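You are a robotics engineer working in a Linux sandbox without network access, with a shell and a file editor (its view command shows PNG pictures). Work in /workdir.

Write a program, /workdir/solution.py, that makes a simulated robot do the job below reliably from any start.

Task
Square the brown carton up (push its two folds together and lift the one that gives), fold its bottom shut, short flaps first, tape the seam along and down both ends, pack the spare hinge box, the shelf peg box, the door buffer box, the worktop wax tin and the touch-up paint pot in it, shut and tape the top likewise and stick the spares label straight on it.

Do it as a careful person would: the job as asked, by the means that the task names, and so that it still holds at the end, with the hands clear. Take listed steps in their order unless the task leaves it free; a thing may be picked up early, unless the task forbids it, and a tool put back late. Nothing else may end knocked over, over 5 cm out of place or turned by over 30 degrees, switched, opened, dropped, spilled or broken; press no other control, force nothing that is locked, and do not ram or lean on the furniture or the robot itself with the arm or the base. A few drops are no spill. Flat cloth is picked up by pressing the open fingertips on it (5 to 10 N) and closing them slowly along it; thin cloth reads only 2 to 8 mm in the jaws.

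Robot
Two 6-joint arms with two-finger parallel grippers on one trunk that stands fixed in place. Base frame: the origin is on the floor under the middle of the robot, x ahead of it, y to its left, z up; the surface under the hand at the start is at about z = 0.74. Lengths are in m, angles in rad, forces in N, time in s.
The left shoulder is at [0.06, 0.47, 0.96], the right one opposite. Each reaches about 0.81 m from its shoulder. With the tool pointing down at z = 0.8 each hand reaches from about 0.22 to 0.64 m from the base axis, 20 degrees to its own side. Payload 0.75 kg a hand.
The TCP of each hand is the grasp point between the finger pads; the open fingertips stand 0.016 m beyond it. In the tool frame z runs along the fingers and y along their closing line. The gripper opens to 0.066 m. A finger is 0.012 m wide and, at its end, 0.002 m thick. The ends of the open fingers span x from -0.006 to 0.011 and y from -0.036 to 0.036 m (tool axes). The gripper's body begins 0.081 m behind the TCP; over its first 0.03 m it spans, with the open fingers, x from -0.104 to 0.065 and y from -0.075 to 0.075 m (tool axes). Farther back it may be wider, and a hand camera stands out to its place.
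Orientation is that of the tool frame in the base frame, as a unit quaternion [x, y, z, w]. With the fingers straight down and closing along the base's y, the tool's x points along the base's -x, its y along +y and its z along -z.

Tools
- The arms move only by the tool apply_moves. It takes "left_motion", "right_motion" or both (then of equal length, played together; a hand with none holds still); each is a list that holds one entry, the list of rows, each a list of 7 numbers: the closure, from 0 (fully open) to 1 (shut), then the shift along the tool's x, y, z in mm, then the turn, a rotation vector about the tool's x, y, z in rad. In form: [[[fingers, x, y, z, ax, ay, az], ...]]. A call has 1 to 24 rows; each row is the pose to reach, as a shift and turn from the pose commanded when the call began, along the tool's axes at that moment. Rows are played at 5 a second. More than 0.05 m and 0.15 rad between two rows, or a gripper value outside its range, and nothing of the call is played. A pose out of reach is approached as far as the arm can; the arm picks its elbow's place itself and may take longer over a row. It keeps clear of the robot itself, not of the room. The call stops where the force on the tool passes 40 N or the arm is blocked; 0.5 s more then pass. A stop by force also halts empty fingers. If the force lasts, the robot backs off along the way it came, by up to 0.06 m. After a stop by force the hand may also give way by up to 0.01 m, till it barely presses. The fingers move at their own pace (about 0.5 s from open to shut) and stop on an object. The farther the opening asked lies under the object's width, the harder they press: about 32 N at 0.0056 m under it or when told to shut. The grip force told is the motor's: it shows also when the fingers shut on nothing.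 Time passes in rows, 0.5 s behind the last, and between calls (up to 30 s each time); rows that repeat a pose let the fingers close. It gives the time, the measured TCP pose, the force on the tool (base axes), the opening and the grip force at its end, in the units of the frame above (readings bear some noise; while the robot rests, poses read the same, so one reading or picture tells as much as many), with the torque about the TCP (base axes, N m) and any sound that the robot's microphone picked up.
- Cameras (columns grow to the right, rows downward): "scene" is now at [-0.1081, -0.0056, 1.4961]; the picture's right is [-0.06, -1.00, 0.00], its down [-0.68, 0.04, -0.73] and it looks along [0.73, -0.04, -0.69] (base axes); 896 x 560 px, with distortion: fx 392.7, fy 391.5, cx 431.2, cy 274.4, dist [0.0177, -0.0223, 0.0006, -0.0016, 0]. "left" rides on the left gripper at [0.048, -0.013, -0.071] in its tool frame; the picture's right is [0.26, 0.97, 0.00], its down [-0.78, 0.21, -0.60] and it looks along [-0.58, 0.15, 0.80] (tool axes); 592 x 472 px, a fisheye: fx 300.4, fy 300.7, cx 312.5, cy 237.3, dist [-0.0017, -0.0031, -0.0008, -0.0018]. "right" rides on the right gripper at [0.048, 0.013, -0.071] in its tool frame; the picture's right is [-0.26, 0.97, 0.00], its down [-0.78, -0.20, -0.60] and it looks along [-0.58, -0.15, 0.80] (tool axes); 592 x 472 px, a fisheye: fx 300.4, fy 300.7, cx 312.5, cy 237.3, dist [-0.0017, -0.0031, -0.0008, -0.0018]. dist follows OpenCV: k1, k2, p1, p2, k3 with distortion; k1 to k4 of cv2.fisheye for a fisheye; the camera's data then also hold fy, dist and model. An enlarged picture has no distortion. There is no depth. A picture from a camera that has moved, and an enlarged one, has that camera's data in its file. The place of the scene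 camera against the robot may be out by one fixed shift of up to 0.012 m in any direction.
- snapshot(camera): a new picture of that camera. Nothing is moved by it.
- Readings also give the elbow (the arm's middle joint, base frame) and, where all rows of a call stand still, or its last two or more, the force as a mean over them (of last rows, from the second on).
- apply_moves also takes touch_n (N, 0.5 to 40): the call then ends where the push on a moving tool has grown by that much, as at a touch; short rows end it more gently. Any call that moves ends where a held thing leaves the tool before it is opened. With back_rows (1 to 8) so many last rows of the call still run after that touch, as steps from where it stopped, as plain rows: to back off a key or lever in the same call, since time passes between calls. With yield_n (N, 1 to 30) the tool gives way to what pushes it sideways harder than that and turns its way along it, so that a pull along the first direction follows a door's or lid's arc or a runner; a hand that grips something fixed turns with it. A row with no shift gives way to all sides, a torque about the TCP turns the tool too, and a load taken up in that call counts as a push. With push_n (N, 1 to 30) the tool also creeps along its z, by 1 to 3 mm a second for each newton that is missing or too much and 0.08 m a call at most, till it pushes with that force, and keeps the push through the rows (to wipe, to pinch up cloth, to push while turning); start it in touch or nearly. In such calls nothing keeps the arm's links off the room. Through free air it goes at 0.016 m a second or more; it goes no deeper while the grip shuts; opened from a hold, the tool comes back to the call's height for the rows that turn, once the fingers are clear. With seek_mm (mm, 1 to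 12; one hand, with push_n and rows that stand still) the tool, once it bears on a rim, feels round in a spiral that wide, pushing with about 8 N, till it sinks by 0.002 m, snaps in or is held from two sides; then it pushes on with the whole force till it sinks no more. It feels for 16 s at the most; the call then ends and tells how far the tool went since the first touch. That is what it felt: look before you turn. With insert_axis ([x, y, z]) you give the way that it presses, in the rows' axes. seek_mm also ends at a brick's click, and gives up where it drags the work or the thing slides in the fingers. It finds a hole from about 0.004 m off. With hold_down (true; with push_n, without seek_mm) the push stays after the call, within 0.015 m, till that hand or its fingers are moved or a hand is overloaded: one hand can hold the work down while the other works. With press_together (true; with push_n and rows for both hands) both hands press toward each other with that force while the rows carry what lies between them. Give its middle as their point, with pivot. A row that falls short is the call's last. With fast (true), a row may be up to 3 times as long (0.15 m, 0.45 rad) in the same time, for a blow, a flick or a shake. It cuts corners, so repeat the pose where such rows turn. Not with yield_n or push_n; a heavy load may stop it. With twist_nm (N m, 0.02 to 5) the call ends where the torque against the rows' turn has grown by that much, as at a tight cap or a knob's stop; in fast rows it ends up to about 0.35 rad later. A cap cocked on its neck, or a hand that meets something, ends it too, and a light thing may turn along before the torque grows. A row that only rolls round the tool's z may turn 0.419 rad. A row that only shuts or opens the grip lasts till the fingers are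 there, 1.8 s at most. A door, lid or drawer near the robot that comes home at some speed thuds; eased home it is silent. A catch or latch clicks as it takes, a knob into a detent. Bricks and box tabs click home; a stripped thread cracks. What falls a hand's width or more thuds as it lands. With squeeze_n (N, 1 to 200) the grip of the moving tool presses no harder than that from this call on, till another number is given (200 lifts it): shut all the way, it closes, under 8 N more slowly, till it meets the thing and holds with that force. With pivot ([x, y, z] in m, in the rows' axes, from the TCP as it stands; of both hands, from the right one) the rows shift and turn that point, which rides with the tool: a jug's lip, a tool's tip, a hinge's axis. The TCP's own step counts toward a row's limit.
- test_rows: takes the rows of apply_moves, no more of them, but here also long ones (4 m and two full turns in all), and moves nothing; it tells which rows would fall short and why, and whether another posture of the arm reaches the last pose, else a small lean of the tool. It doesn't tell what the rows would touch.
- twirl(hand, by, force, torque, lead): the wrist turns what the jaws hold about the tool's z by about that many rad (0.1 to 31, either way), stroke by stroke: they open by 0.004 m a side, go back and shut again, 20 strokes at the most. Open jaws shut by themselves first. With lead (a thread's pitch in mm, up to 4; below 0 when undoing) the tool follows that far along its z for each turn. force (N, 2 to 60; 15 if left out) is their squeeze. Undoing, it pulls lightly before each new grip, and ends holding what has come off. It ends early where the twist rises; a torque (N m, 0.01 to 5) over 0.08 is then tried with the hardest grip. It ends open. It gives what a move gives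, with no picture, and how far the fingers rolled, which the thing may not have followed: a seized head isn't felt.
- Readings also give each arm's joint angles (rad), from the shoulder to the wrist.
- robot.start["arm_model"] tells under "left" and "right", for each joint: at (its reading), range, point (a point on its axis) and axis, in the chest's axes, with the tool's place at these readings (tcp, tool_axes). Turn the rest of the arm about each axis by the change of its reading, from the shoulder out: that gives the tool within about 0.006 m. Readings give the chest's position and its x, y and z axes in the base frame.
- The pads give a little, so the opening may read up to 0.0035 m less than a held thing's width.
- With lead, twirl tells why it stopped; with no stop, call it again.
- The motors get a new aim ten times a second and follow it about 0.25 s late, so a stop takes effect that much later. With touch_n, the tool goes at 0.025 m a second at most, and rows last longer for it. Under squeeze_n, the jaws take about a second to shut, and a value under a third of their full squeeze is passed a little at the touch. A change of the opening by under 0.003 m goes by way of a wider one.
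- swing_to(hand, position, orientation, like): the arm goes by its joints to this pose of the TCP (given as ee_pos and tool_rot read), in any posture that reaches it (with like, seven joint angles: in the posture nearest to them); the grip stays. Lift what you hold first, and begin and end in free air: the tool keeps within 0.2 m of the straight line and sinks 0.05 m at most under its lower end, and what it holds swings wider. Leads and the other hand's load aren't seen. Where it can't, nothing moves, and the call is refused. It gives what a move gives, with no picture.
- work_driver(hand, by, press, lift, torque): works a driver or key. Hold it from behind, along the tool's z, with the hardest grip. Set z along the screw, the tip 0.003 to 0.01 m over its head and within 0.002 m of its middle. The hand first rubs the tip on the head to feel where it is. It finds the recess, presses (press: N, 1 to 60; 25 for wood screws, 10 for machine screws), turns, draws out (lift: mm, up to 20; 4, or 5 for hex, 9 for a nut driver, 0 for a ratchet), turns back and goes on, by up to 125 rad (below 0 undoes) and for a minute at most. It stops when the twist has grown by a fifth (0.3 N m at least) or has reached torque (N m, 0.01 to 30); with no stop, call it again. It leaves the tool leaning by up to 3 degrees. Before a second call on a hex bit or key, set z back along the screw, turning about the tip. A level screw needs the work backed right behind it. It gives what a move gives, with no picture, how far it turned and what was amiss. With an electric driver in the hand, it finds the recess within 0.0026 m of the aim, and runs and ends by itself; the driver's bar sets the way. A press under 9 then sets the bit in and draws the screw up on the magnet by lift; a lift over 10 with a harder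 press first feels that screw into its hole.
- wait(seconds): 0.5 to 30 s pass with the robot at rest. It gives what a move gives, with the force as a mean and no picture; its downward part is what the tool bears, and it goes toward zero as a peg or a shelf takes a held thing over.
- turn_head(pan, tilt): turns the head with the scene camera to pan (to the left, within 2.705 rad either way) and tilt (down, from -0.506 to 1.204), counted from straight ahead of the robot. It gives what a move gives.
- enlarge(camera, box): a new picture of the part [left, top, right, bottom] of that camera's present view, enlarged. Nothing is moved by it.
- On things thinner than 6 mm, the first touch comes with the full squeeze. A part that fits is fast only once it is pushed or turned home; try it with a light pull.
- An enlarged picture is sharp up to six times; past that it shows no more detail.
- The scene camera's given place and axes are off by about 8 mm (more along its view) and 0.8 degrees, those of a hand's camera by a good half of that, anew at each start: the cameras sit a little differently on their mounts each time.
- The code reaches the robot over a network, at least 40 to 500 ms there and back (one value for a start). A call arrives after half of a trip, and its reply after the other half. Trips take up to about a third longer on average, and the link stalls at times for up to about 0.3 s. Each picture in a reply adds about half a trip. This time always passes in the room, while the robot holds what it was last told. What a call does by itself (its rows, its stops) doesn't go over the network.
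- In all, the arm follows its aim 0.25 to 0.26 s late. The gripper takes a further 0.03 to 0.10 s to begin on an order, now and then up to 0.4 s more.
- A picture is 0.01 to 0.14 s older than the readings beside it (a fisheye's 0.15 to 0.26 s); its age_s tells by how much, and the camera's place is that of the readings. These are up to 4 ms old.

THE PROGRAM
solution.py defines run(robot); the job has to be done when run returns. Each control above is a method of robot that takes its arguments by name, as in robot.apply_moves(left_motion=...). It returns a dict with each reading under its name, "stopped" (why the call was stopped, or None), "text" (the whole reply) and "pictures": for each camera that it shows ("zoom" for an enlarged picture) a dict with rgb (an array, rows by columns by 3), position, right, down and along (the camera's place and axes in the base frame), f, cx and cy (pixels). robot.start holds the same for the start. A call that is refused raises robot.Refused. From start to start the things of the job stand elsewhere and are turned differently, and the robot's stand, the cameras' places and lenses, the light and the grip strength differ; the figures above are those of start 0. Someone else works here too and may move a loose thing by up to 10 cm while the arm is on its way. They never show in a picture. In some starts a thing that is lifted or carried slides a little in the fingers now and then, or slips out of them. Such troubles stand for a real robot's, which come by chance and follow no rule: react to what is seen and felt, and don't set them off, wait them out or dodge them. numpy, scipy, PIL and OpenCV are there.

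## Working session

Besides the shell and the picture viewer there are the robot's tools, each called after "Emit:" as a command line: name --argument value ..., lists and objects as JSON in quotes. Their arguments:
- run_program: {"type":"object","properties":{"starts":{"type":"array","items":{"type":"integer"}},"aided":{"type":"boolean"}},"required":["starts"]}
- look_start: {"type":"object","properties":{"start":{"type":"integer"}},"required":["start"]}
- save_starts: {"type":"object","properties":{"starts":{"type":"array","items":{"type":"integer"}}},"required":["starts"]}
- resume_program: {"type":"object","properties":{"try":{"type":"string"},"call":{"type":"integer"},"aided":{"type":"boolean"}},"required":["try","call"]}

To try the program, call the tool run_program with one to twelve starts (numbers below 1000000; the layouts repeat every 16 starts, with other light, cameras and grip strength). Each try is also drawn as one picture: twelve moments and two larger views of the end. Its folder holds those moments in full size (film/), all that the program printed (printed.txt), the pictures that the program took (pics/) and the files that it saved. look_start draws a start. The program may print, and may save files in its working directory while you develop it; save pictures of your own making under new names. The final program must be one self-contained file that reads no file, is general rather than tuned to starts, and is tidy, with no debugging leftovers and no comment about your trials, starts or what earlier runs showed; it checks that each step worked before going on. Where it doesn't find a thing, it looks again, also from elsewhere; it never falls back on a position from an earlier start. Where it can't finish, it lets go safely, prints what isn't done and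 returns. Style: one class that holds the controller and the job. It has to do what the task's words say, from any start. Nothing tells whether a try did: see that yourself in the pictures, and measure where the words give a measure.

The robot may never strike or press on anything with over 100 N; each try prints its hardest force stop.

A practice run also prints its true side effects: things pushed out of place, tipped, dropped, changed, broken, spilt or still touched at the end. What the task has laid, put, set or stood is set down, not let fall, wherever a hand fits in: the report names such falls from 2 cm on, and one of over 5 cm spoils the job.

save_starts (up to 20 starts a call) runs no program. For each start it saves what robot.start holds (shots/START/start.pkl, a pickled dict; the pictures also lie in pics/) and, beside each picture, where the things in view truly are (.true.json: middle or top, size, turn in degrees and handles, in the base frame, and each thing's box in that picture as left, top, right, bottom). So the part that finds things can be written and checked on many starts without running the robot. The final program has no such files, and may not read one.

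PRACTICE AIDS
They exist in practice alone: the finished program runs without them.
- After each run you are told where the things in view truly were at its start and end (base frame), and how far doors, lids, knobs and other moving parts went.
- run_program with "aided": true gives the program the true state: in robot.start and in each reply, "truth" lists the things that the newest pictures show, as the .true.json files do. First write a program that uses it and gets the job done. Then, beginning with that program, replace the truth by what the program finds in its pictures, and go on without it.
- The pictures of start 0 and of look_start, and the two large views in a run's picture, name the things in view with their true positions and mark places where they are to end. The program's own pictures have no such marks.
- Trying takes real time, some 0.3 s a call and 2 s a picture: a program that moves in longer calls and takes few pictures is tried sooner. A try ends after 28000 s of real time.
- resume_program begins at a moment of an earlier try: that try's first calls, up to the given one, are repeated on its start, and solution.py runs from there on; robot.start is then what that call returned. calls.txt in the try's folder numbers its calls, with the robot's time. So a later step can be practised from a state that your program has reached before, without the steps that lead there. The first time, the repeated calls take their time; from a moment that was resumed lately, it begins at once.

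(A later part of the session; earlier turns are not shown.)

```bash
cd /workdir; cat src/00_head.py src/30_motion.py
```

```text
"""Squares, shuts, tapes, packs and labels a folding carton with two arms."""
import re
from contextlib import suppress
from functools import partial
from itertools import groupby, product
from types import SimpleNamespace

import cv2
import numpy as np
from scipy import ndimage
from scipy.optimize import least_squares
from scipy.spatial.transform import Rotation

X, Y, Z = np.eye(3)
HANDS = ("left", "right")
rad = np.radians

# The arms: shoulders, links, joint ranges, and how far each joint trails its aim.
SHOULDER = {"left": np.array([0.06, 0.47, 0.96]), "right": np.array([0.06, -0.47, 0.96])}
UPPER, CRANK, FORE, HAND = np.hypot(0.3, 0.06), np.arctan2(0.06, 0.3), 0.3, 0.2
Q_MIN = np.array([-3.054, -1.815, 0.035, -3.054, -1.832, -3.054])
Q_MAX = np.array([3.054, 1.221, 3.106, 3.054, 2.199, 3.054])
MIRROR = {"left": np.array([-1, 1, 1, -1, 1, -1]), "right": np.ones(6)}
FRICTION = np.array([0.005, 0.0098, 0.0088, 0.0036, 0.0032, 0.006])
GIVE = np.array([0.0095, 0.003, 0.0065, 0.012, 0.012, 0.04])
FARTHEST_LEAD = 0.057
FLANGE = np.array([[0.0, 0, 1], [0, 1, 0], [-1, 0, 0]])
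TIP, JAW, TABLE = 0.016, 0.066, 0.74
FINGER = np.array([(x, y, 0.0155) for x in (-0.0012, 0.0084) for y in (0.0003, 0.0012)]
                  + [(x, y, -0.012) for x in (-0.0114, 0.0137) for y in (0.0028, 0.0135)])
WORK, WORK_YAW = np.array([0.41, -0.145, TABLE]), rad(47)
PAN, TILT = -0.22, 0.9
PARKS = {"left": [0.3, 0.5, 1.08], "right": [0.26, -0.66, 1.1]}

# The carton: half its inner length and width, and the hinges of its short and long flaps from its middle.
LENGTH, WIDTH, HINGE, FLAP, BOARD = 0.12, 0.085, (0.047, 0.0505), 0.085, 0.0037
FLAT, SPRUNG = rad(2), 52
INVERTED, UPRIGHT = TABLE + HINGE[1] + FLAP, TABLE + HINGE[1] + BOARD
FLAPS = ("far flap", "left flap", "near flap", "right flap")
FAR, LEFT, NEAR, RIGHT = range(4)

# Colours, by log(red / green), log(blue / green) and log(green), each less that of the table.
COLOURS = {
    "blue": lambda u, v, w: (u < -0.45) & (v > 0.55),
    "bluish": lambda u, v, w: (u < -0.4) & (v > 0.4),
    "yellow": lambda u, v, w: (u < 0.13) & (v < -0.45),
    "red": lambda u, v, w: (u > 0.55) & (v > -0.12),
    "orange": lambda u, v, w: (u > 0.3) & (v < -0.4 * u) & (v > -1.75 * u),
    "green": lambda u, v, w: (u < -0.2) & (v < -0.65 * u) & (v < 0.25),
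    "tape": lambda u, v, w: (v < -0.28) & (u > -0.2 * v) & (v < -1.6 * u),
    "shaded tape": lambda u, v, w: (u > 0.08) & (v < -0.15),
    "white": lambda u, v, w: (w > 0.1) & (v > 0.15) & (u > -0.33) & (u < 0),
    "dark": lambda u, v, w: (w < -0.5) & (v > 0.13) & (u < -0.03) & (u > -0.42),
}
COMPASS = np.array([np.cos(rad(np.arange(0, 360, 7.5))), np.sin(rad(np.arange(0, 360, 7.5)))])

# The goods: colour, size and whether they are round; then their places in the carton, out of the short flaps' way.
GOODS = {
    "spare hinge box": ("blue", np.array([0.078, 0.050, 0.034]), False),
    "shelf peg box": ("yellow", np.array([0.058, 0.040, 0.026]), False),
    "door buffer box": ("red", np.array([0.070, 0.036, 0.030]), False),
    "worktop wax tin": ("orange", np.array([0.052, 0.052, 0.027]), True),
    "touch-up paint pot": ("green", np.array([0.042, 0.042, 0.050]), True),
}
BERTHS = dict(zip(GOODS, np.array([(0, -35, -3), (0, 45, -3), (0, -35, 31), (0, -33, 61), (0, 45, 23)]) / 1000))
# The tape gun, x from handle to roller and z along the roll's axis: its parts, and balls that enclose it.
HANDLE, ROLL, ROLLER = np.array([-0.088, -0.017, 0]), np.array([0.035, 0.0095, 0.001]), np.array([0.142, -0.0505, 0])
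GUN_PARTS = {"tape gun": (ROLL, (0.052, 0.052, 0.028)), "gun's handle": (HANDLE, (0.064, 0.012, 0.016)),
             "gun's head": ((0.11, -0.035, 0), (0.045, 0.03, 0.028))}
GUN_PLATE = np.array([(x, y, -28) for x, y in ((140, -61.5), (95, -48.5), (-40.5, -33.5), (-40.5, 22), (65, 21.5), (147, -52.5))]) / 1000
GUN_GRIP = np.array([-0.078, -0.017, -0.004])
GUN_BALLS = np.array([[0.02, 0, -0.004, 0.03], [0.036, 0.01, 0, 0.058], [0.142, -0.051, 0.012, 0.017],
                      [0.142, -0.051, -0.012, 0.017], [0.1, -0.03, 0, 0.03], [-0.14, -0.017, 0, 0.02]])
# The roller's way in mm from the middle of the carton's top, the gun's pitch and skew, and its push ahead and upward
# in N. The way runs inside the card because the gun gives in the jaws; the skew keeps its side plate off the far edge.
# Pressed on the near edge from above the roller would jam, so it meets that wall lower down and rolls back up.
TAPE_OVER = [(175, 50, 55, -10, 0, 0), (162, 25, 58, -10, 0, 0)]
TAPE_IN = [(162, -44, 66, -11, 0, 0), (123, -44, 67, -11, -6, 0), (123, -31, 65.5, -9.5, -6, 2)]
TAPE_UP = [(123, -20, 64, -8, -6, 2), (124, 5, 60, -3, -6, 2), (124, 20, 56, 0, -3, 0), (114, 22, 56, 0, 0, 0)]
TAPE_ON = [(114, 22, 56, 0, 0, 0), (108, 6, 56, 0, 0, -4), (80, 4, 60, 0, 0, -8), (35, 4, 62, 0, 0, -8)]
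TAPE_OFF = [(-40, 3, 54, 0, 0, -8), (-110, 3, 45, 0, 0, -7), (-128, 4, 35, 0, 0, -6), (-143, 2, 29, 0, 0, 0),
            (-143, -25, 24, 0, 0, 0), (-116, -25, 24, 0, 5, 0), (-116, -38, 24, 0, 5, 0), (-117, 8, 24, 0, 5, 0),
            (-150, 8, 30, 0, 0, 0), (-185, 65, 54, 0, 0, 0)]
LABEL = np.array([0.114, 0.076, 0])
LEVEL_DOUBT = np.array([0.05, 0.05, 0, 0, 0, 1])


class Packer:
    """The controller and the job."""

    def __init__(self, robot):
        self.robot, self.now = robot, robot.start
        self.rng = np.random.default_rng(0)
        self.aim, self.q, self.lead, self.sent, self.closure, self.load = {}, {}, {}, {}, {}, {}
        self.push, self.nose = {}, {hand: TIP * Z for hand in HANDS}
        self.offset, self.camera_error = {hand: np.zeros(6) for hand in HANDS}, np.zeros(6)
        self.scene = self.table_tones = self.gun = self.gun_home = self.label = None
        self.carton = SimpleNamespace(row=np.array([0.42, -0.2, rad(-85), FLAT]), height=None, upper=np.zeros(4), lower=np.zeros(4))
        self.sightings, self.touches, self.edge, self.left_edge = [], [], 0.24, 0.35
        self.goods, self.held, self.packed, self.heard, self.drift = {}, {}, [], "", 0.0
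        self.things = {"trunk": (pose([-0.07, 0, 0.4]), np.array([0.257, 0.68, 0.435]))}
        for hand in HANDS:
            self.closure[hand] = 0.0
            self.settle(hand)
            self.sent[hand] = forward(hand, self.q[hand] - sag(hand, self.q[hand]))

    # ---- readings ----

    def call(self, name, **arguments):
        try:
            reply = getattr(self.robot, name)(**arguments)
        except self.robot.Refused as refusal:
            raise NoRoom(f"the robot refuses: {refusal}") from None
        if "left_ee_pos" in reply:
            self.now = reply
        self.heard += " ".join(re.findall(r"heard:.*", reply["text"]))
        return reply

    def at(self, hand):
        return forward(hand, self.joints(hand))

    def joints(self, hand):
        return self.offset[hand] + MIRROR[hand] * np.delete(self.now[hand + "_joint angles"], 2)

    def gap(self, hand):
        return self.now[hand + "_finger_gap"]

    def lag(self, hand):
        return self.at(hand)[:3, 3] - self.aim[hand][:3, 3]

    def settle(self, hand):
        """Take the measured pose for the aim."""
        self.aim[hand], self.q[hand] = self.at(hand), self.joints(hand)
        self.lead[hand], self.push[hand] = np.zeros(6), np.zeros(3)

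    def resync(self, hand):
        """In free air the tool should stand at its aim; what it lacks is put down to the record of the command."""
        self.q[hand] = self.joints(hand)
        self.sent[hand] = self.command(hand, self.q[hand], np.zeros(3))

    def true_up(self, hand):
        for _ in range(2):
            if steps(self.at(hand), self.aim[hand], 0.004, 0.04) > 1:
                aim = self.aim[hand]
                self.resync(hand)
                self.go(hand, aim, step=0.02, turn=0.08)

    # ---- moves ----

    def command(self, hand, q, force):
        """What to send for a posture, aiming off for friction, weight and the force to be given."""
        self.lead[hand] = np.clip(self.lead[hand] + 4 * (q - self.q[hand]), -FRICTION, FRICTION)
        self.q[hand], self.aim[hand], self.push[hand] = q, forward(hand, q), force
        torque = levers(hand, q, put(self.aim[hand], self.nose[hand])) @ force
        if hand in self.load:
            weight, balls = self.load[hand]
            torque += weight * levers(hand, q, put(self.aim[hand], balls[0, :3]))[:, 2]
        return forward(hand, q - self.offset[hand] + self.lead[hand] - sag(hand, q) + GIVE * torque)

    def play(self, tracks, **options):
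        """Send each hand through its postures and forces, one a row."""
        poses = {hand: [self.sent[hand]] for hand in tracks}
        for row in zip(*tracks.values()):
            goals = {hand: self.command(hand, *entry) for hand, entry in zip(tracks, row)}
            n = max(steps(poses[hand][-1], T, 0.048, 0.145) for hand, T in goals.items())
            for hand, T in goals.items():
                poses[hand] += [between(poses[hand][-1], T, i / n) for i in range(1, n + 1)]
        done, lacking = 0, np.zeros(2)
        while done < len(poses[hand]) - 1:
            for hand, sent in poses.items():
                rows = inverse(sent[done]) @ np.array(sent[done + 1:done + 25])
                options[hand + "_motion"] = [np.c_[np.full(len(rows), self.closure[hand]), 1000 * rows[:, :3, 3],
                                                   Rotation.from_matrix(rows[:, :3, :3]).as_rotvec()].tolist()]
            reply = self.call("apply_moves", **options)
            short = np.array(re.findall(r"row (\d+):[^:]*short by ([0-9.]+) m and ([0-9.]+) rad", reply["text"]), float).reshape(-1, 3)
            done += int(short[:, 0].min(initial=len(rows)))
            lacking += short[:, 1:].sum(axis=0)
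            self.sent.update({hand: sent[done] for hand, sent in poses.items()})
            self.check_move(reply, tracks, (lacking > [0.02, 0.12]).any())

    def check_move(self, reply, hands, short=False):
        """A stop leaves both hands commanded to where they are; after a mere slip the idle one takes up its hold again."""
        why = reply["stopped"] or short and "out of reach"
        if not why:
            return
        for hand in HANDS if reply["stopped"] else hands:
            self.sent[hand] = pose(reply[hand + "_ee_pos"], Rotation.from_quat(reply[hand + "_tool_rot"]).as_matrix())
        for hand in hands:
            self.settle(hand)
        if "left the tool" not in why:
            raise Trouble("a move fell short: " + why)
        for hand in set(HANDS) - set(hands):
            self.play({hand: [(self.q[hand], self.push[hand])]})
        raise Slip("something has slipped out of the jaws")

    def swing(self, hand, rows):
        """Go to the last of some postures joint by joint, as is best where the wrist is nearly straight."""
        before, (q, force) = self.q[hand], rows[-1]
        T = self.command(hand, q, force)
        try:
            reply = self.call("swing_to", hand=hand, position=T[:3, 3].tolist(), like=np.insert(MIRROR[hand] * q, 2, 0).tolist(),
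                              orientation=Rotation.from_matrix(T[:3, :3]).as_quat().tolist())
        except NoRoom:
            self.q[hand] = before
            return self.play({hand: rows})
        self.sent[hand] = T
        self.check_move(reply, [hand])

    def move(self, paths, step=0.03, turn=0.1, rest=0, push=None, **options):
        """Straight moves through the poses given for each hand, the hands in step.

        push gives, for a hand, the force that it is to bear on the work with: one for all poses or one for each.
        """
        paths = {h: [p] if isinstance(p, np.ndarray) else list(p) for h, p in paths.items()}
        forces = {h: np.broadcast_to((push or {}).get(h, 0.0), (len(p), 3)) for h, p in paths.items()}
        tracks, last = {h: [(self.q[h], self.push[h])] for h in paths}, dict(self.aim)
        for k, leg in enumerate(zip(*paths.values())):
            n = max(max(steps(last[h], T, step, turn), int(np.linalg.norm(forces[h][k] - tracks[h][-1][1]) / 3))
                    for h, T in zip(paths, leg))
            for hand, T in zip(paths, leg):
                before = tracks[hand][-1][1]
                for t in np.arange(1, n + 1) / n:
                    q = nearest_posture(hand, between(last[hand], T, t), tracks[hand][-1][0])
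                    if q is None or (q < Q_MIN).any() or (q > Q_MAX).any():
                        raise Trouble(f"the {hand} hand cannot reach {T[:3, 3].round(2)}")
                    tracks[hand].append((q, before + t * (forces[hand][k] - before)))
                last[hand] = T
        self.play({h: t[1:] + t[-1:] * rest for h, t in tracks.items()}, **options)

    def go(self, hand, path, push=0.0, **options):
        self.move({hand: path}, push={hand: push}, **options)

    def by(self, hand, offset, **options):
        self.go(hand, shift(self.aim[hand], offset), **options)

    def grip(self, closure, *hands, **options):
        self.closure.update({hand: float(closure) for hand in hands})
        self.play({hand: [(self.q[hand], self.push[hand])] * 3 for hand in hands}, **options)

    def regrip(self, hand, gap, T, push=0.0):
        """Change the opening on the way to a pose; card that slides out of the jaws meanwhile is no mishap."""
        self.closure[hand] = 1 - gap / JAW
        for _ in range(3):
            with suppress(Slip):
                return self.go(hand, T, push, step=0.003, rest=2)

    def bear(self, hand, force, reach=0.02):
        """Push with a force on what the fingers meet within reach of their aim."""
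        way, gone, more = unit(force), 0.0, 0.0
        for _ in range(6):
            self.by(hand, more * way, push=force, step=0.004)
            more = self.lag(hand) @ way
            gone += more
            if abs(more) < 0.002:
                return
            if abs(gone) > reach:
                break
        raise Trouble(f"the {hand} hand does not meet the carton where it should")

    def balls(self, hand, closure=None):
        balls = hand_balls(self.closure[hand] if closure is None else closure)
        return np.vstack([balls, self.load[hand][1]]) if hand in self.load else balls

    def clearances(self, hand, track, closure=None, without=()):
        """For each posture, how far the arm and its load stay from each thing in the room."""
        points, radii = arm_balls(hand, np.atleast_2d(track), self.balls(hand, closure))
        gaps = [points[..., 2] - TABLE + 0.03 * ("table" in without) * (np.arange(len(radii)) < 8)]
        gaps += [box_distance(*box, points) for name, box in self.things.items() if name not in without]
        other = HANDS[hand == "left"]
        if other not in without:
            others, their_radii = arm_balls(other, self.q[other][None], self.balls(other))
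            gaps.append((np.linalg.norm(points[:, :, None] - others[0], axis=-1) - their_radii).min(axis=-1))
        return (np.array(gaps) - radii).min(axis=-1).T

    def route(self, hand, goal):
        """Corners of a free way to a posture, found by growing a tree from each end."""
        start = self.q[hand]
        need = np.minimum(self.clearances(hand, [start, goal]).min(axis=0) - 0.002, 0.03)

        def free(a, b):
            track = np.linspace(a, b, int(np.abs(b - a).max() / 0.03) + 2)
            blocked = (self.clearances(hand, track) < need).any(axis=1)
            return (True, b) if not blocked.any() else (False, track[max(blocked.argmax() - 2, 0)])

        if free(start, goal)[0]:
            return [start, goal]
        low = np.maximum(np.minimum(start, goal) - 0.7, Q_MIN + 0.1)
        high = np.minimum(np.maximum(start, goal) + 0.7, Q_MAX - 0.1)
        low[2] = max(low[2], 0.5)
        trees = [[[start]], [[goal]]]
        for count in range(1500):
            target, tips = self.rng.uniform(low, high), {}
            for side in (count % 2, 1 - count % 2):
                branch = min(trees[side], key=lambda way: np.linalg.norm(way[-1] - target))
                joined, target = free(branch[-1], target)
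                tips[side] = branch + [target]
                trees[side].append(tips[side])
            if joined:
                way = tips[0] + tips[1][::-1]
                way = np.vstack([np.linspace(a, b, 4, endpoint=False) for a, b in zip(way, way[1:])] + [goal])
                corners = [0]
                while corners[-1] < len(way) - 1:
                    i = corners[-1]
                    corners.append(next((j for j in range(len(way) - 1, i, -1) if free(way[i], way[j])[0]), i + 1))
                return way[corners]
        raise Trouble(f"no free way for the {hand} hand")

    def travel(self, hand, path):
        """Go round everything to the first pose of path, in a posture that can follow the rest."""
        path = [path] if isinstance(path, np.ndarray) else path
        tracks = [follow(hand, path, q) for q in postures(hand, path[0])]
        tracks = [t for t in tracks if t[0] > 0]
        if not tracks:
            raise Trouble(f"the {hand} hand cannot reach {path[0][:3, 3].round(2)}")
        for _ in range(5):
            goal = max(tracks, key=lambda t: min(t[0], 0.3) - 0.02 * np.abs(t[1][0] - self.q[hand]).sum())[1][0]
            if self.pass_through(hand, self.route(hand, goal)):
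                return self.true_up(hand)
        raise Trouble(f"the {hand} wrist keeps turning the other way")

    def pass_through(self, hand, corners):
        """Follow a route from posture to posture, and tell whether the wrist has kept to it."""
        track = []
        for leg, (a, b) in enumerate(zip(corners, corners[1:]), 1):
            n = int(np.abs(b - a).max() / 0.12) + 1
            while True:
                poses = [forward(hand, q) for q in np.linspace(a, b, n + 1)]
                if all(steps(A, B, 0.036, 0.115) == 1 for A, B in zip(poses, poses[1:])):
                    break
                n += 1 + n // 8
            track += [(leg * (abs(q[4]) < 0.24), q) for q in np.linspace(a, b, n + 1)[1:]]
        track[-2:] = [(0, q) for _, q in track[-2:]]
        for straight, part in groupby(track, lambda entry: entry[0]):
            rows = [(q, np.zeros(3)) for _, q in part]
            if straight:
                self.swing(hand, rows)
            else:
                self.play({hand: rows})
            if np.abs(self.joints(hand) - self.q[hand]).max() > 0.5:
                self.resync(hand)
                return False
        return True

    def rate(self, hand, path, closure, without, near):
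        """How well an arm can follow a path: up to 1, and below 0 if it cannot."""
        room, track = best_track(hand, path)
        if room < 0.02:
            return -1.0
        gap = self.clearances(hand, track, closure, ("table", *without)).min()
        return min(room / 0.3, 1) / 3 + min(gap / near, 1) * 2 / 3 if gap > 0 else max(gap * 10, -0.9)

    def choose(self, hand, paths, closure=None, without=(), near=0.02):
        """Of many paths, listed from the most wanted on, the best that the arm can follow."""
        best, most = None, 0.0
        for i, path in enumerate(paths):
            cost = 0.1 * i / len(paths)
            if most > 1 - cost:
                break
            score = self.rate(hand, path, closure, without, near) - cost
            if score > most:
                best, most = path, score
        if best is None:
            raise NoRoom(f"the {hand} hand has no room for its work")
        return best

    def back_off(self, hand):
        """Draw a hand back and up from whatever it touches."""
        self.settle(hand)
        for offset in (0.03 * Z - 0.04 * self.aim[hand][:3, 2], 0.04 * Z, -0.04 * self.aim[hand][:3, 2]):
            if follow(hand, [self.aim[hand], shift(self.aim[hand], offset)], self.q[hand])[0] > 0:
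                return self.by(hand, offset, step=0.012)
```

```bash
cd /workdir; cat src/90_job.py src/80_pack.py; grep -hE 'toppled|righted|topple' runs/139*/log.txt | cut -c1-330
```

```text
    # ---- the job ----

    def release(self, hand):
        """Put back what a hand still holds, and draw it back."""
        with suppress(Trouble):
            self.settle(hand)
            held = self.held.get(hand)
            if held and self.gap(hand) > 0.01:
                self.by(hand, 0.03 * Z, step=0.012)
                self.set_down(hand, [shift(held.home, 0.06 * Z), held.home])
        self.held.pop(hand, None)
        self.load.pop(hand, None)
        self.nose[hand] = TIP * Z
        with suppress(Trouble):
            self.grip(min(self.closure[hand], 0.6), hand)
        with suppress(Trouble):
            if np.linalg.norm(self.at(hand)[:3, 3] - PARKS[hand]) > 0.03:
                self.back_off(hand)

    def withdraw(self, *hands):
        for hand in hands or HANDS[::-1]:
            self.release(hand)
        self.park(*hands)

    def insist(self, step, remedy, tries=3):
        """Do a part of a step; after trouble, apply a remedy and try again."""
        for _ in range(tries - 1):
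            try:
                return step()
            except Trouble as trouble:
                print(f"Once more, because {trouble}.")
                remedy()
        return step()

    def attempt(self, step, *arguments, tries=4):
        """Do a step; after trouble, draw back, look at everything anew and try again."""
        for count in range(tries):
            try:
                if count:
                    self.survey()
                return step(*arguments)
            except Trouble as trouble:
                print(f"Drawing back, because {trouble}.")
                with suppress(Trouble):
                    self.withdraw()
                if count == tries - 1 or count and isinstance(trouble, NoRoom):
                    raise

    def get_ready(self):
        """Learn the errors of the arms and the camera, find everything and make room."""
        self.face_table()
        self.insist(partial(self.calibrate, 12, False), self.withdraw)
        self.insist(self.survey, self.withdraw)
        self.attempt(self.refine_calibration)
        self.clear_table()
        self.attempt(self.refine_calibration)

    def open_carton(self):
        if self.carton.height is None:
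            if self.carton.row[3] == FLAT:
                self.lay_ready()
            if self.carton.row[3] < rad(32):
                self.push_folds()
            self.stand_up()
        self.square()

    def shut_and_tape(self):
        self.slide(WORK, WORK_YAW, 0.025)
        self.square()
        self.shut_short_flaps()
        self.slide(WORK, WORK_YAW)
        self.shut_long_flaps()
        self.tape_seam()

    def stand_upright(self):
        self.slide((max(0.4, self.edge + 0.11), -0.19), rad(10))
        if self.carton.height == INVERTED:
            self.turn_over()
        self.spread_long_flaps()

    def label_carton(self):
        self.slide((0.42, -0.12), 0)
        if self.label_skew() is None:
            self.lay_label()
        for x in (0.06, 0.035, 0.01, 0.104):
            self.dab(self.on_label(x), True)
        skew = self.label_skew()
        if skew is None or skew > rad(8):
            raise Trouble("the label does not lie straight on the carton")

    def work(self):
        """Do the whole job, or tell what is left of it."""
        plan = [("squaring the carton up", self.open_carton), ("shutting and taping its bottom", self.shut_and_tape),
                ("standing it upright", self.stand_upright), *[(f"packing the {name}", self.pack, name) for name in GOODS],
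                ("shutting and taping its top", self.shut_and_tape), ("sticking the label on", self.label_carton)]
        try:
            self.get_ready()
            while plan:
                self.attempt(*plan[0][1:])
                del plan[0]
            print("The carton is packed, taped and labelled.")
        except Trouble as trouble:
            with suppress(Trouble):
                self.withdraw()
            print(f"Stopped because {trouble}. Not done: {', '.join(step[0] for step in plan)}.")


def run(robot):
    Packer(robot).work()

    # ---- packing ----

    def berth(self, name, offset=(1, 1, 1)):
        """Where a good is to stand, lying across the carton."""
        floor = flat([*self.carton.row[:2], TABLE + 2 * BOARD + GOODS[name][1][2] / 2], self.carton.row[2])
        return floor @ flat(BERTHS[name] * offset, np.pi / 2)

    def packing_paths(self, name, grip):
        """The ways down into the carton to a good's berth, with the good either way round."""
        berth = shift(self.berth(name), -self.drift * self.frame()[1])
        way = [shift(self.berth(name, (0.7, 0.7, 0)), 0.2 * Z), shift(berth, 0.045 * Z), berth]
        turn = np.pi / 2 - np.arctan2(grip[1, 1], grip[0, 1])
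        return [[T @ flat([0, 0, 0], turn + half) @ grip for T in way] for half in (0, np.pi)]

    def packing_grips(self, name):
        """The grips with which the right hand can bring a good to its berth."""
        good = self.goods[name]
        choices = [self.grips(good, 0.016, [(lean, 0)]) for lean in (0, 12, -12, 22, -22, 30)]
        scores = [max(self.rate("right", path, 1 - good.size[1] / JAW, ("carton", *HANDS), 0.012)
                      for path in self.packing_paths(name, grips[0])) for grips in choices]
        if max(scores) <= 0:
            raise NoRoom(f"no way into the carton for the {name}")
        return [grip for grips, score in zip(choices, scores) if score > 0.8 * max(scores) for grip in grips]

    def pack(self, name):
        """Put a good in the carton; the left hand first brings it within reach of the right if need be."""
        self.right_good(name)
        grips = self.packing_grips(name)
        try:
            self.way_to("right", name, grips)
        except NoRoom:
            self.hand_over(name, grips)
        grip = self.pick("right", name, grips)
        self.see_carton(0.008, 3)
        load = self.load.pop("right")
        path = self.choose("right", self.packing_paths(name, grip), 1 - self.goods[name].size[1] / JAW, ("carton",), near=0.012)
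        self.load["right"] = load
        self.goods[name].T = path[-1] @ inverse(grip)
        self.held["right"].opening = 1 - (self.goods[name].size[1] + 0.01) / JAW
        self.travel("right", path)
        self.see_carton(0.006, 2)
        self.set_down("right", path)
        self.check_berth(name)

    def check_berth(self, name):
        """See that a good stands at its berth, by the far and right edges of its top, and aim better for the next."""
        view, (colour, size, _) = self.find_carton(), GOODS[name]
        berth, (_, f, n) = self.berth(name), self.frame()
        scale = pixels_per_metre(view, berth[:3, 3])
        for pixels in blobs(coloured(view, colour) & outline(view, put(berth, block(size)), 0.02), 0.005 * scale, (0.015 * scale) ** 2):
            top = sight(view, pixels, berth[2, 3] + size[2] / 2) - berth[:3, 3]
            ahead, aside = np.percentile(top @ f, 99.5) - size[1] / 2, np.percentile(top @ n, 0.5) + size[0] / 2
            if max(abs(ahead), abs(aside)) < 0.014:
                self.drift += 0.6 * ahead
                self.packed.append(name)
                return self.note_carton()
        raise Trouble(f"the {name} is not at its place in the carton")

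    def hand_over(self, name, grips):
        """The left hand stands a good where the right can take it by one of some grips."""
        good, goals = self.goods[name], []
        for spot, yaw in product(self.free_spots(name, np.arange(0.29, 0.44, 0.02), (0.04, 0.02, 0.06, 0)), rad(np.arange(0, 180, 30))):
            paths = [[shift(T, 0.045 * Z), T] for T in (flat(spot, yaw) @ grip for grip in grips[::1 + 2 * good.round])]
            if len(goals) < 12 and any(self.rate("right", path, 0, (name, *HANDS), 0.012) > 0.7 for path in paths):
                goals += [flat(spot, yaw), flat(spot, yaw + np.pi)]
        self.shift_good("left", name, goals)
        self.park("left")
        self.find_good(name)

    # ---- the label ----

    def take_label(self):
        """Peel the label off its feeder by the end that stands out; gives the way its jaws face and their slant to it."""
        self.find_label()
        d, front = self.label[:3, 0], put(self.label, -LABEL[0] / 2 * X)
        paths = [[tip(front + x * d + z * Z, dipped(heading(yaw_of(self.label) + rad(slant)), dip), roll * Z)
                  for x, z in ((-0.03, 0.012), (0.015, 0), (-0.09, 0.036), (-0.09, 0.14))]
                 for slant, dip, roll in product((0, -12, -24, -36), (20, 25, 30), (1, -1))]
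        path = self.choose("left", paths, 0.55, ("label feeder",), near=0.01)
        self.closure["left"] = 0.55
        self.travel("left", path)
        if not still_there(self.look(front, 0.16), "white", put(self.label, block(LABEL))):
            raise Trouble("the label has moved")
        self.go("left", path[1], step=0.006)
        self.grip(1, "left")
        self.go("left", path[2], step=0.006)
        self.go("left", path[3], step=0.015)
        return np.sign(path[0][2, 1]), np.arctan2(path[0][1, 2], path[0][0, 2]) - yaw_of(self.label)

    def on_label(self, x, z=0.0):
        """A point over the middle line of the label's place beside the tape, x from its near end."""
        _, f, n = self.frame()
        return self.top() + 0.043 * n + (x - LABEL[0] / 2) * f + z * Z

    def bring_label(self, roll, slant):
        """Hold the label over its place; gives the way down."""
        self.see_carton(0.008, 3)
        path = [tip(self.on_label(x, z), dipped(heading(self.carton.row[2] + slant), dip), roll * Z)
                for x, z, dip in ((0.024, 0.12, 30), (0.024, 0.07, 30), (0.018, 0.045, 28), (0.015, 0.025, 25), (0.015, 0.01, 22))]
        self.travel("left", path)
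        self.see_carton(0.006, 2)
        return path

    def lay_label(self):
        """Lay the label along the carton; the right hand pins it there before the left lets go."""
        hold = self.take_label()
        self.load["left"] = (0, np.array([[0, 0, 0.05, 0.04], [0, 0, 0.09, 0.04]]))
        path, f = self.insist(partial(self.bring_label, *hold), self.find_carton), self.frame()[1]
        del self.load["left"]
        self.go("left", path[1:], step=0.006)
        self.dab(self.on_label(0.09), False)
        self.grip(0.8, "left")
        self.go("left", [shift(path[-1], 0.004 * Z - 0.04 * f), shift(path[-1], 0.05 * Z - 0.07 * f)], step=0.006)
        self.by("right", 0.03 * Z, step=0.01)
        self.park("left")

    def label_skew(self):
        """By how much the label on the carton's top is turned against its edges; None if it is not there."""
        view = self.find_carton()
        scale, yaw = pixels_per_metre(view, self.top()), self.carton.row[2]
        for pixels in blobs(coloured(view, "white") & outline(view, self.lid(), 0.01), 0.005 * scale, (0.045 * scale) ** 2):
            start = flat(sight(view, pixels.mean(axis=0), self.top()[2]), yaw)
            T, _ = fit_outline([(view, np.eye(4), pixels, block(LABEL))], [start], LEVEL_DOUBT)
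            return abs(wrap(yaw_of(T) - yaw, np.pi / 2))

    def dab(self, point, lift):
        _, f, n = self.frame()
        touches = [resting(tip(point, dipped(way, dip), roll * n), point[2], 0.04)
                   for way, dip, roll in product((f, -f), (90, 80, 70), (1, -1))]
        path = self.choose("right", [[shift(T, 0.04 * Z), T] for T in touches], 0.4, ("carton", *FLAPS), near=0.01)
        self.closure["right"] = 0.4
        self.travel("right", path)
        self.go("right", [shift(path[1], 0.008 * Z), path[1]] + [path[0]] * lift, step=0.006, push=[0 * Z, -6 * Z] + [0 * Z] * lift)
[0] aside topple
toppled touch-up paint pot [0.042 0.05  0.042] {'name': 'touch-up paint pot', 'centre': [0.313, 0.167, 0.76], 'size': [0.042, 0.042, 0.05], 'yaw': -152.0, 'tilt': 89, 'foot_top_z': [0.731, 0.79]}
righted touch-up paint pot 200 {'name': 'touch-up paint pot', 'centre': [0.328, 0.137, 0.765], 'size': [0.042, 0.042, 0.05], 'yaw': -111.0, 'tilt': 180, 'foot_top_z': [0.74, 0.79]}
toppled door buffer box [0.07  0.036 0.03 ] {'name': 'door buffer box', 'centre': [0.48, 0.291, 0.755], 'size': [0.07, 0.036, 0.03], 'yaw': -180.0, 'tilt': 0, 'foot_top_z': [0.74, 0.77]}
righted door buffer box 216 {'name': 'door buffer box', 'centre': [0.48, 0.291, 0.755], 'size': [0.07, 0.036, 0.03], 'yaw': -180.0, 'tilt': 0, 'foot_top_z': [0.74, 0.77]}
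toppled shelf peg box [0.058 0.04  0.026] {'name': 'shelf peg box', 'centre': [0.48, 0.39, 0.753], 'size': [0.058, 0.04, 0.026], 'yaw': 180.0, 'tilt': 0, 'foot_top_z': [0.74, 0.766]}
righted shelf peg box 233 {'name': 'shelf peg box', 'centre': [0.48, 0.39, 0.753], 'size': [0.058, 0.04, 0.026], 'yaw': 180.0, 'tilt': 0, 'foot_top_z': [0.74, 0.766]}
[0] aside topple
toppled touch-up paint pot [0.042 0.05  0.042] {'name': 'touch-up paint pot', 'centre': [0.497, 0.364, 0.76], 'size': [0.042, 0.042, 0.05], 'yaw': 6.0, 'tilt': 89, 'foot_top_z': [0.735, 0.785]}
righted touch-up paint pot 226 {'name': 'touch-up paint pot', 'centre': [0.499, 0.381, 0.765], 'size': [0.042, 0.042, 0.05], 'yaw': -13.0, 'tilt': 180, 'foot_top_z': [0.74, 0.79]}
toppled door buffer box [0.07  0.036 0.03 ] {'name': 'door buffer box', 'centre': [0.447, 0.13, 0.755], 'size': [0.07, 0.036, 0.03], 'yaw': 150.0, 'tilt': 0, 'foot_top_z': [0.74, 0.77]}
righted door buffer box 243 {'name': 'door buffer box', 'centre': [0.447, 0.13, 0.755], 'size': [0.07, 0.036, 0.03], 'yaw': 150.0, 'tilt': 0, 'foot_top_z': [0.74, 0.77]}
toppled shelf peg box [0.058 0.04  0.026] {'name': 'shelf peg box', 'centre': [0.427, 0.266, 0.753], 'size': [0.058, 0.04, 0.026], 'yaw': 30.0, 'tilt': 0, 'foot_top_z': [0.74, 0.766]}
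righted shelf peg box 261 {'name': 'shelf peg box', 'centre': [0.427, 0.266, 0.753], 'size': [0.058, 0.04, 0.026], 'yaw': 30.0, 'tilt': 0, 'foot_top_z': [0.74, 0.766]}
[0] hook topple
toppled touch-up paint pot [0.042 0.05  0.042] {'name': 'touch-up paint pot', 'centre': [0.504, 0.231, 0.76], 'size': [0.042, 0.042, 0.05], 'yaw': 33.0, 'tilt': 89, 'foot_top_z': [0.735, 0.785]}
righted touch-up paint pot 326 {'name': 'touch-up paint pot', 'centre': [0.492, 0.242, 0.765], 'size': [0.042, 0.042, 0.05], 'yaw': 16.0, 'tilt': 180, 'foot_top_z': [0.74, 0.79]}
toppled door buffer box [0.07  0.036 0.03 ] {'name': 'door buffer box', 'centre': [0.376, 0.254, 0.755], 'size': [0.07, 0.036, 0.03], 'yaw': -180.0, 'tilt': 0, 'foot_top_z': [0.74, 0.77]}
righted door buffer box 342 {'name': 'door buffer box', 'centre': [0.376, 0.254, 0.755], 'size': [0.07, 0.036, 0.03], 'yaw': -180.0, 'tilt': 0, 'foot_top_z': [0.74, 0.77]}
toppled shelf peg box [0.058 0.04  0.026] {'name': 'shelf peg box', 'centre': [0.297, 0.126, 0.753], 'size': [0.058, 0.04, 0.026], 'yaw': -1.0, 'tilt': 0, 'foot_top_z': [0.74, 0.766]}
righted shelf peg box 361 {'name': 'shelf peg box', 'centre': [0.297, 0.126, 0.753], 'size': [0.058, 0.04, 0.026], 'yaw': -1.0, 'tilt': 0, 'foot_top_z': [0.74, 0.766]}
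```

```bash
cd /workdir; cat src/40_eyes.py src/50_goods.py
```

```text
    # ---- looking ----

    def look(self, middle, half):
        """An enlarged view of what lies within half of a point."""
        correction = nudge(self.camera_error, WORK)
        whole = SimpleNamespace(**{**vars(self.scene), "eye": correction @ self.scene.eye})
        middle = np.asarray(middle, float)
        size = np.minimum(half * pixels_per_metre(whole, middle) * np.array([1, 0.8]), np.divide(whole.size, 2))
        centre = np.clip(project(whole, middle), size, whole.size - size)
        box = np.r_[centre - size, centre + size].round().astype(int).tolist()
        picture = self.call("enlarge", camera="scene", box=box)["pictures"]["zoom"]
        view = view_of(picture)
        view.eye, view.rgb, view.fields = correction @ view.eye, picture["rgb"], {}
        view.tones = tones(view.rgb) - self.table_tones
        solid = cv2.morphologyEx(coloured(view, "dark").astype(np.uint8), cv2.MORPH_OPEN, np.ones((9, 9)))
        view.hidden = cv2.dilate(solid, np.ones((9, 9))) > 0
        return view

    def park(self, *hands):
        for hand in hands or HANDS:
            if np.linalg.norm(self.aim[hand][:3, 3] - PARKS[hand]) > 0.01:
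                self.travel(hand, tool(PARKS[hand], -Z, Y))

    def face(self, pan):
        self.call("turn_head", pan=pan, tilt=TILT)
        picture = self.call("snapshot", camera="scene")["pictures"]["scene"]
        self.scene = view_of(picture)
        return picture["rgb"]

    def face_table(self):
        self.things["leaflet"] = (pose([0.85, -0.3, 0.9]), np.array([0.27, 0.4, 0.2]))
        self.things["unseen"] = (pose([0.5, 0, TABLE]), np.array([0.5, 1, 0.08]))
        self.park()
        spots = np.mgrid[0.35:0.55:0.01, -0.5:0.3:0.01, TABLE:1].reshape(3, -1).T
        self.table_tones = np.median(sample(tones(self.face(PAN)), project(self.scene, spots)), axis=0)

    def showing(self, hand, low, high, least_dip):
        """A free pose, between two heights, in which the camera sees both fingertips, if there is one."""
        side, eye = 1 if hand == "left" else -1, self.scene.eye[:3, 3]
        for _ in range(3000):
            x, y, z, dip, yaw, roll = self.rng.uniform([self.edge + 0.04, -0.15, low, least_dip, -120, -120],
                                                       [0.55, self.left_edge - 0.05 if side > 0 else 0.6, high, 90, 30, 120])
            T = tip([x, side * y, z], dipped(heading(rad(side * yaw)), dip), heading(rad(side * yaw + 90)))
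            T = resting(turned(T, T[:3, 2], rad(roll), T[:3, 3]), z)
            room, track = best_track(hand, [shift(T, 0.05 * Z), T])
            if room > 0.3 and np.linalg.norm(T[:3, 3] - SHOULDER[hand]) > 0.38 * (low == TABLE) and (self.clearances(hand, track, 0).min(axis=0)[1:] > 0.025).all():
                middles, radii = arm_balls(hand, track[-1:], hand_balls(0)[4:])
                rays = np.array([unit(end - eye) for end in finger_ends(T)])
                apart = np.linalg.norm(np.cross(middles[0, :, None] - eye, rays), axis=-1) - radii[:, None]
                if apart.min() > 0.012 and (middles[0, :, 2] - radii).min() > TABLE + 0.012:
                    return T

    def calibrate(self, count, touch):
        """Show the fingertips to the camera, in the air or on the table, and find its errors and those of the joints."""
        for k, hand in enumerate(HANDS):
            self.grip(0, hand)
            shown = sum(arm == k for arm, _ in self.touches) if touch else 0
            for _ in range(2 * count):
                T = self.showing(hand, *((TABLE, TABLE, 65) if touch else (0.85, 1.02, 15))) if shown < count else None
                if T is None:
                    break
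                self.travel(hand, [shift(T, 0.05 * Z), T] if touch else T)
                with suppress(Trouble):
                    if touch and self.touch_table(hand, T):
                        self.touches.append((k, self.joints(hand) - self.offset[hand]))
                view = self.look(T[:3, 3], 0.11)
                marks = finger_marks(view, self.at(hand), self.gap(hand))
                view = SimpleNamespace(eye=inverse(nudge(self.camera_error, WORK)) @ view.eye, f=view.f, centre=view.centre)
                self.sightings += [(k, self.joints(hand) - self.offset[hand], view, *mark) for mark in marks]
                if touch:
                    self.go(hand, shift(T, 0.05 * Z))
                shown += bool(marks)
            self.park(hand)
        errors, misfit = fit_errors(self.sightings, self.touches)
        if misfit > 0.002 or len(self.sightings) < 20:
            raise Trouble("the arms and the camera do not agree")
        self.camera_error = errors[12:]
        for hand, offset in zip(HANDS, errors.reshape(3, 6)):
            self.offset[hand], self.q[hand] = offset, self.q[hand] + offset - self.offset[hand]
            self.aim[hand] = forward(hand, self.q[hand])

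    def refine_calibration(self):
        self.calibrate(3, True)
        self.survey()

    def touch_table(self, hand, T):
        """Lower the fingertips in small steps till they meet the table."""
        self.go(hand, shift(T, 0.01 * Z), step=0.015)
        free = self.now[hand + "_ft_force"][2]
        for depth in (-0.005, 0, 0.004, 0.009, 0.014):
            self.go(hand, shift(T, -depth * Z), step=0.0025)
            if self.now[hand + "_ft_force"][2] > free + 10 or depth > 0 and self.lag(hand)[2] > 0.003:
                return True
        return False

    def survey(self):
        """Find everything on the table; what the carton now hides counts as standing where it was last seen."""
        self.park()
        if self.carton.height is None:
            self.find_furniture()
        finders = {name: partial(self.find_good, name) for name in GOODS if name not in self.packed}
        for name, find in {**finders, "label feeder": self.find_label, "tape gun": self.find_gun}.items():
            with suppress(Trouble if name in self.things else ()):
                find()
        if min(self.bend(LEFT), self.bend(RIGHT)) > 40:
            self.find_folded_carton()
        else:
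            self.find_carton([150 if self.carton.height else 0] * 4)
        self.things.pop("unseen", None)

    def find_furniture(self):
        """The table's near and left edges, and the leaflet that stands at its back."""
        view = self.look([0.5, -0.1, TABLE], 0.7)
        spots = np.mgrid[0.2:0.42:0.002, -0.6:0.3:0.01, TABLE:1].transpose(1, 2, 3, 0)[:, :, 0]
        wood = (np.abs(sample(view.tones, project(view, spots))) < [0.12, 0.15, 0.2]).all(axis=-1)
        self.edge = np.median(spots[np.cumsum(wood - 0.5, axis=0).argmin(axis=0), 0, 0])
        spots = np.mgrid[0.36:0.75:0.01, 0.335:0.55:0.005, TABLE:1].transpose(1, 2, 3, 0)[:, :, 0]
        strips = np.median(sample(view.tones, project(view, spots)), axis=0)
        self.left_edge = spots[0, np.argmax(np.r_[np.abs(strips[3:] - strips[:-3]).max(axis=1), 1] > 0.06), 1] + 0.01
        feet = [sight(view, pixels, TABLE) for pixels in blobs(coloured(view, "white"), 3, 300)]
        feet = [p[(p[:, 0] > 0.4) & (p[:, 0] < 0.85) & (np.abs(p[:, 1] + 0.25) < 0.45)] for p in feet]
        feet = [p for p in feet if len(p) > 300 and np.ptp(p[:, 1]) > 0.22]
        if feet:
            points = min(feet, key=lambda p: p[:, 0].min())
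            depths = {yaw: points @ heading(yaw) for yaw in rad(np.arange(-40, 41))}
            yaw = max(depths, key=lambda yaw: (depths[yaw] < depths[yaw].min() + 0.015).sum())
            local = put(inverse(flat([0, 0, 0], yaw)), points[depths[yaw] < depths[yaw].min() + 0.02])
            middle = put(flat([0, 0, 0], yaw), [local[:, 0].min() + 0.1, (local[:, 1].min() + local[:, 1].max()) / 2, 0.87])
            self.things["leaflet"] = (flat(middle, yaw), np.array([0.1, np.ptp(local[:, 1]) / 2 + 0.005, 0.13]))

    def patches(self, colour, z, around=-0.12):
        """The places on the table, and off the leaflet, where a colour shows at some height."""
        view = self.look([0.48, around, TABLE], 0.66)
        places = [sight(view, pixels.mean(axis=0), z) for pixels in blobs(coloured(view, colour), 3, (0.012 * pixels_per_metre(view, WORK)) ** 2)]
        return [p for p in places if self.edge - 0.03 < p[0] < 0.8 and -0.9 < p[1] < 0.6 and box_distance(*self.things["leaflet"], p) > 0][:4]

    def search(self, name, colour, z, fit, half):
        """Look for a thing where it was last seen, then at each patch of its colour, then with the arms away and the head turned."""

        def places():
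            if name in self.things:
                yield self.things[name][0][:3, 3]
            yield from self.patches(colour, z)
            self.park()
            for pan, around in ((PAN + 0.5, 0.2), (PAN - 0.4, -0.45)):
                self.face(pan)
                yield from self.patches(colour, z, around)

        scene = self.scene
        try:
            for place in places():
                view = self.look(place, half)
                scale = pixels_per_metre(view, place)
                for join in (0.005, 0.03):
                    for pixels in blobs(coloured(view, colour), join * scale, (0.015 * scale) ** 2)[:3]:
                        found = fit(view, pixels, sight(view, pixels.mean(axis=0), z))
                        if found is not None:
                            return found
        finally:
            if self.scene is not scene:
                self.face(PAN)
        raise Trouble(f"the {name} is not to be seen")

    def find_good(self, name):
        colour, size, is_round = GOODS[name]
        solid = drum(size[0], size[2]) if is_round else block(size)

        def fit(view, pixels, middle):
            whole, best, least = with_print(view, pixels, pixels_per_metre(view, middle)), None, 0.003
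            banded = [(with_band(view, whole, middle), [0, 1, 2])] if is_round else []
            for seen, order in [(whole, [0, 1, 2]), *banded, (whole, [0, 2, 1]), (whole, [1, 2, 0])]:
                corners, upright = solid[:, order], is_round and order[2] == 2
                starts = [flat([*middle[:2], TABLE + size[order[2]] / 2], k * np.pi / 4) for k in range(1 if upright else 4)]
                T, misfit = fit_outline([(view, np.eye(4), seen, corners)], starts, LEVEL_DOUBT)
                if misfit < least:
                    best, least = SimpleNamespace(T=T, size=size[order], corners=corners, round=upright), misfit - 0.001
                if least < 0.0003:
                    break
            return best

        good = self.goods[name] = self.search(name, colour, TABLE + size[2] / 2, fit, 0.13)
        self.things[name] = (good.T, good.size / 2)
        return good

    def find_label(self):
        """The label on its feeder; its x axis points into the feeder."""

        def fit(view, pixels, middle):
            starts = [flat(middle, yaw) for yaw in (-0.5, 0, 0.5)]
            T, misfit = fit_outline([(view, np.eye(4), pixels, block(LABEL))], starts, LEVEL_DOUBT)
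            return flat(T[:3, 3], wrap(yaw_of(T), np.pi)) if misfit < 0.003 else None

        self.label = self.search("label feeder", "white", TABLE + 0.075, fit, 0.15)
        self.things["label feeder"] = (along(self.label, [0.0145, 0, -0.037]), np.array([0.0715, 0.06, 0.039]))

    def find_gun(self):
        def fit(view, pixels, middle):
            scale = pixels_per_metre(view, middle)
            blue = blobs(coloured(view, "bluish"), 2, (0.03 * scale) ** 2)
            away = [sight(view, part.mean(axis=0), middle[2]) - middle for part in blue]
            hubs, handles = ([k for k, d in enumerate(away) if near < np.linalg.norm(d) < far] for near, far in ((0, 0.06), (0.09, 0.17)))
            if hubs and handles:
                parts = [(pixels, drum(0.106, 0.05) + ROLL), (blue[hubs[0]], drum(0.072, 0) + ROLL + 0.024 * Z),
                         (blue[handles[0]], block([0.124, 0.02, 0.03]) + HANDLE)]
                start = along(flat(middle, np.arctan2(*-away[handles[0]][1::-1]) - 0.2), -ROLL * [1, 1, 0])
                T, misfit = fit_outline([(view, np.eye(4), *part) for part in parts], [start], LEVEL_DOUBT)
                return T if misfit < 0.003 else None

        self.gun = self.search("tape gun", "tape", TABLE + 0.029, fit, 0.24)
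        self.note_gun()

    def note_gun(self):
        for name, (middle, half) in GUN_PARTS.items():
            self.things[name] = (along(self.gun, middle), np.array(half))

    # ---- the goods ----

    def grips(self, good, depth=0.022, leans=None):
        """Tool poses in the frame of a good that hold it across its short side, leaning ahead and aside."""
        leans = leans or [(lean, aside) for aside in (0, 14, -14) for lean in (0, 15, -15, 30, -30, 42, -42, 52, -52)]
        yaws = rad(np.arange(0, 360, 20)) if good.round else (0, np.pi)
        height = max(good.size[2] / 2 - depth, 0.007 - good.size[2] / 2)
        grips = []
        for (lean, aside), yaw in product(leans, yaws):
            end = height * Z + 0.007 * np.tan(rad(lean)) * heading(yaw)
            T = along(tip(end, dipped(heading(yaw), 90 - lean), heading(yaw + np.pi / 2)), [-0.003, 0, 0])
            grips.append(turned(T, heading(yaw), rad(aside), height * Z))
        return grips

    def way_to(self, hand, name, grips):
        """The way down to a good by the best of some grips, and the closure of the jaws for it."""
        good = self.goods[name]
        opening = max(0, 1 - (good.size[1] + 0.018) / JAW)
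        paths = [[shift(T, 0.045 * Z), T] for T in (good.T @ grip for grip in grips)]
        return self.choose(hand, paths, opening, (name, *HANDS), near=0.012), opening

    def pick(self, hand, name, grips):
        """Lift a good by the best of some grips; gives the grip."""
        good = self.goods[name]
        (above, T), opening = self.way_to(hand, name, grips)
        self.closure[hand] = opening
        self.travel(hand, [above, T])
        if not still_there(self.look(good.T[:3, 3], 0.1), GOODS[name][0], put(good.T, good.corners)):
            raise Trouble(f"the {name} has moved")
        for height in (good.size[2] / 2, 0):
            self.go(hand, shift(T, height * Z), step=0.008)
            if self.lag(hand)[2] > 0.011:
                raise Trouble(f"the fingers came down on the {name}")
        self.grip(1, hand)
        if abs(self.gap(hand) + 0.0015 - good.size[1]) > 0.006:
            self.grip(opening, hand)
            raise Trouble(f"the {name} is not in the jaws")
        grip = inverse(good.T) @ T
        del self.things[name]
        self.held[hand] = SimpleNamespace(name=name, home=T, opening=opening)
        self.load[hand] = (0.8, np.array([[*inverse(grip)[:3, 3], np.linalg.norm(good.size[:2]) / 2]]))
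        self.go(hand, above, step=0.015)
        return grip

    def set_down(self, hand, path):
        """Bring what a hand holds along a path to rest, let go, and go back the same way."""
        self.travel(hand, path)
        if self.gap(hand) < 0.01:
            raise Slip(f"the {self.held[hand].name} has slipped out")
        self.go(hand, path[1:-1] + [shift(path[-1], 0.012 * Z)], step=0.015)
        self.go(hand, shift(path[-1], -0.002 * Z), step=0.004)
        del self.load[hand]
        self.grip(self.held.pop(hand).opening, hand)
        self.go(hand, path[-2::-1], step=0.015)

    def free_spots(self, name, xs, ys):
        """Places on the table with room for a good and for fingers round it, the roomiest first."""
        spots = np.array([(x, y, TABLE + self.goods[name].size[2] / 2) for y in ys for x in xs if x > self.edge + 0.05])
        room = np.min([box_distance(*box, spots) for other, box in self.things.items() if other != name], axis=0)
        room = np.minimum(room, (self.left_edge - spots[:, 1]) / 2 + 0.028)
        order = np.argsort(-np.minimum(room, 0.085), kind="stable")
        return spots[order[room[order] > 0.05]][:12]

    def shift_good(self, hand, name, goals, depth=0.022):
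        """Carry a good to one of some poses on the table; from under a tilted one the fingers draw out lengthwise."""
        good = self.goods[name]
        grip = self.pick(hand, name, self.grips(good, depth))
        paths = [[shift(T @ grip, 0.045 * Z) if T[2, 2] > 0.99 else along(T @ grip, -0.05 * Z), T @ grip] for T in goals]
        balls = self.load.pop(hand)
        try:
            path = self.choose(hand, paths, self.held[hand].opening, near=0.012)
        finally:
            self.load[hand] = balls
        good.T = path[-1] @ inverse(grip)
        self.set_down(hand, path)
        self.things[name] = (good.T, good.size / 2)

    def right_good(self, name):
        """Find a good; one that has fallen on its side is first tilted till it tips on to its base."""
        for _ in range(3):
            good = self.find_good(name)
            if good.size[2] == GOODS[name][1][2]:
                return good
            lean, (x, y) = np.arctan2(*good.size[1:]) + rad(13), good.T[:2, 3]
            tilts = [nudge(np.array([0, 0, 0, side * lean, 0, 0])) for side in (1, -1)]
            rise = -put(tilts[0], good.corners)[:, 2].min() - good.size[2] / 2
            hand, ys = ("left", np.arange(0.1, 0.47, 0.02)) if y > 0 else ("right", np.arange(-0.3, 0.06, 0.02))
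            spots = self.free_spots(name, np.arange(0.3, 0.52, 0.02), sorted(ys, key=lambda other: abs(other - y)))
            self.shift_good(hand, name, [flat(spot + rise * Z, yaw) @ tilt for spot, yaw, tilt
                                         in product(spots[:5], rad(np.arange(0, 360, 30)), tilts)], 0.013)
            self.park(hand)
        raise Trouble(f"the {name} does not stay on its base")

    def free_good(self, name):
        """Draw a good away from its neighbours with a fingertip on its top."""
        good = self.find_good(name)
        middle, near = good.T[:3, 3], np.arange(-0.06, 0.061, 0.015)
        touches = [resting(tip(middle, dipped(heading(yaw), dip), roll * heading(yaw + np.pi / 2)), middle[2] + good.size[2] / 2, 0)
                   for dip, yaw, roll in product((75, 60, 45), rad([45, -45, 90, 0, -90]), (1, -1))]
        hand = "left" if middle[1] > 0.03 else "right"
        path = self.choose(hand, [[shift(T, 0.04 * Z), T, shift(T, spot - middle), shift(T, spot - middle + 0.04 * Z)]
                                  for spot in self.free_spots(name, middle[0] + near, middle[1] + near)[:4] for T in touches],
                           1, (name,), near=0.008)
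        self.closure[hand] = 1.0
        self.travel(hand, path)
        self.go(hand, [path[1], *path[1:], path[3]], step=0.006, push=np.outer([0, -5, -5, 0, 0], Z))
        self.park(hand)

    def clear_away(self, name):
        """Stand a good to the left of where the carton is worked on."""

        def places(xs, ys):
            return [flat(spot, yaw) for spot in self.free_spots(name, xs, ys) for yaw in rad(np.arange(0, 360, 45))]

        good = self.right_good(name)
        if good.T[1, 3] - good.size[0] / 2 > 0.1:
            return
        try:
            self.way_to("left", name, self.grips(good))
        except NoRoom:
            self.park("left")
            self.shift_good("right", name, places(np.arange(0.27, 0.44, 0.02), (0.04, 0.02, 0.06, 0, 0.08, -0.02)))
            self.park("right")
            self.find_good(name)
        self.shift_good("left", name, places(np.arange(0.28, 0.62, 0.02), np.arange(0.19, 0.47, 0.02)))

    def clear_table(self):
        """Clear all goods away, from the left on; one that is hemmed in waits for the others."""
        waiting = sorted((name for name in GOODS if name not in self.packed), key=lambda name: -self.goods[name].T[1, 3])
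        for turn in range(4):
            for name in list(waiting):
                with suppress(NoRoom):
                    if turn > 1:
                        self.free_good(name)
                    self.attempt(self.clear_away, name)
                    waiting.remove(name)
        self.park()
```

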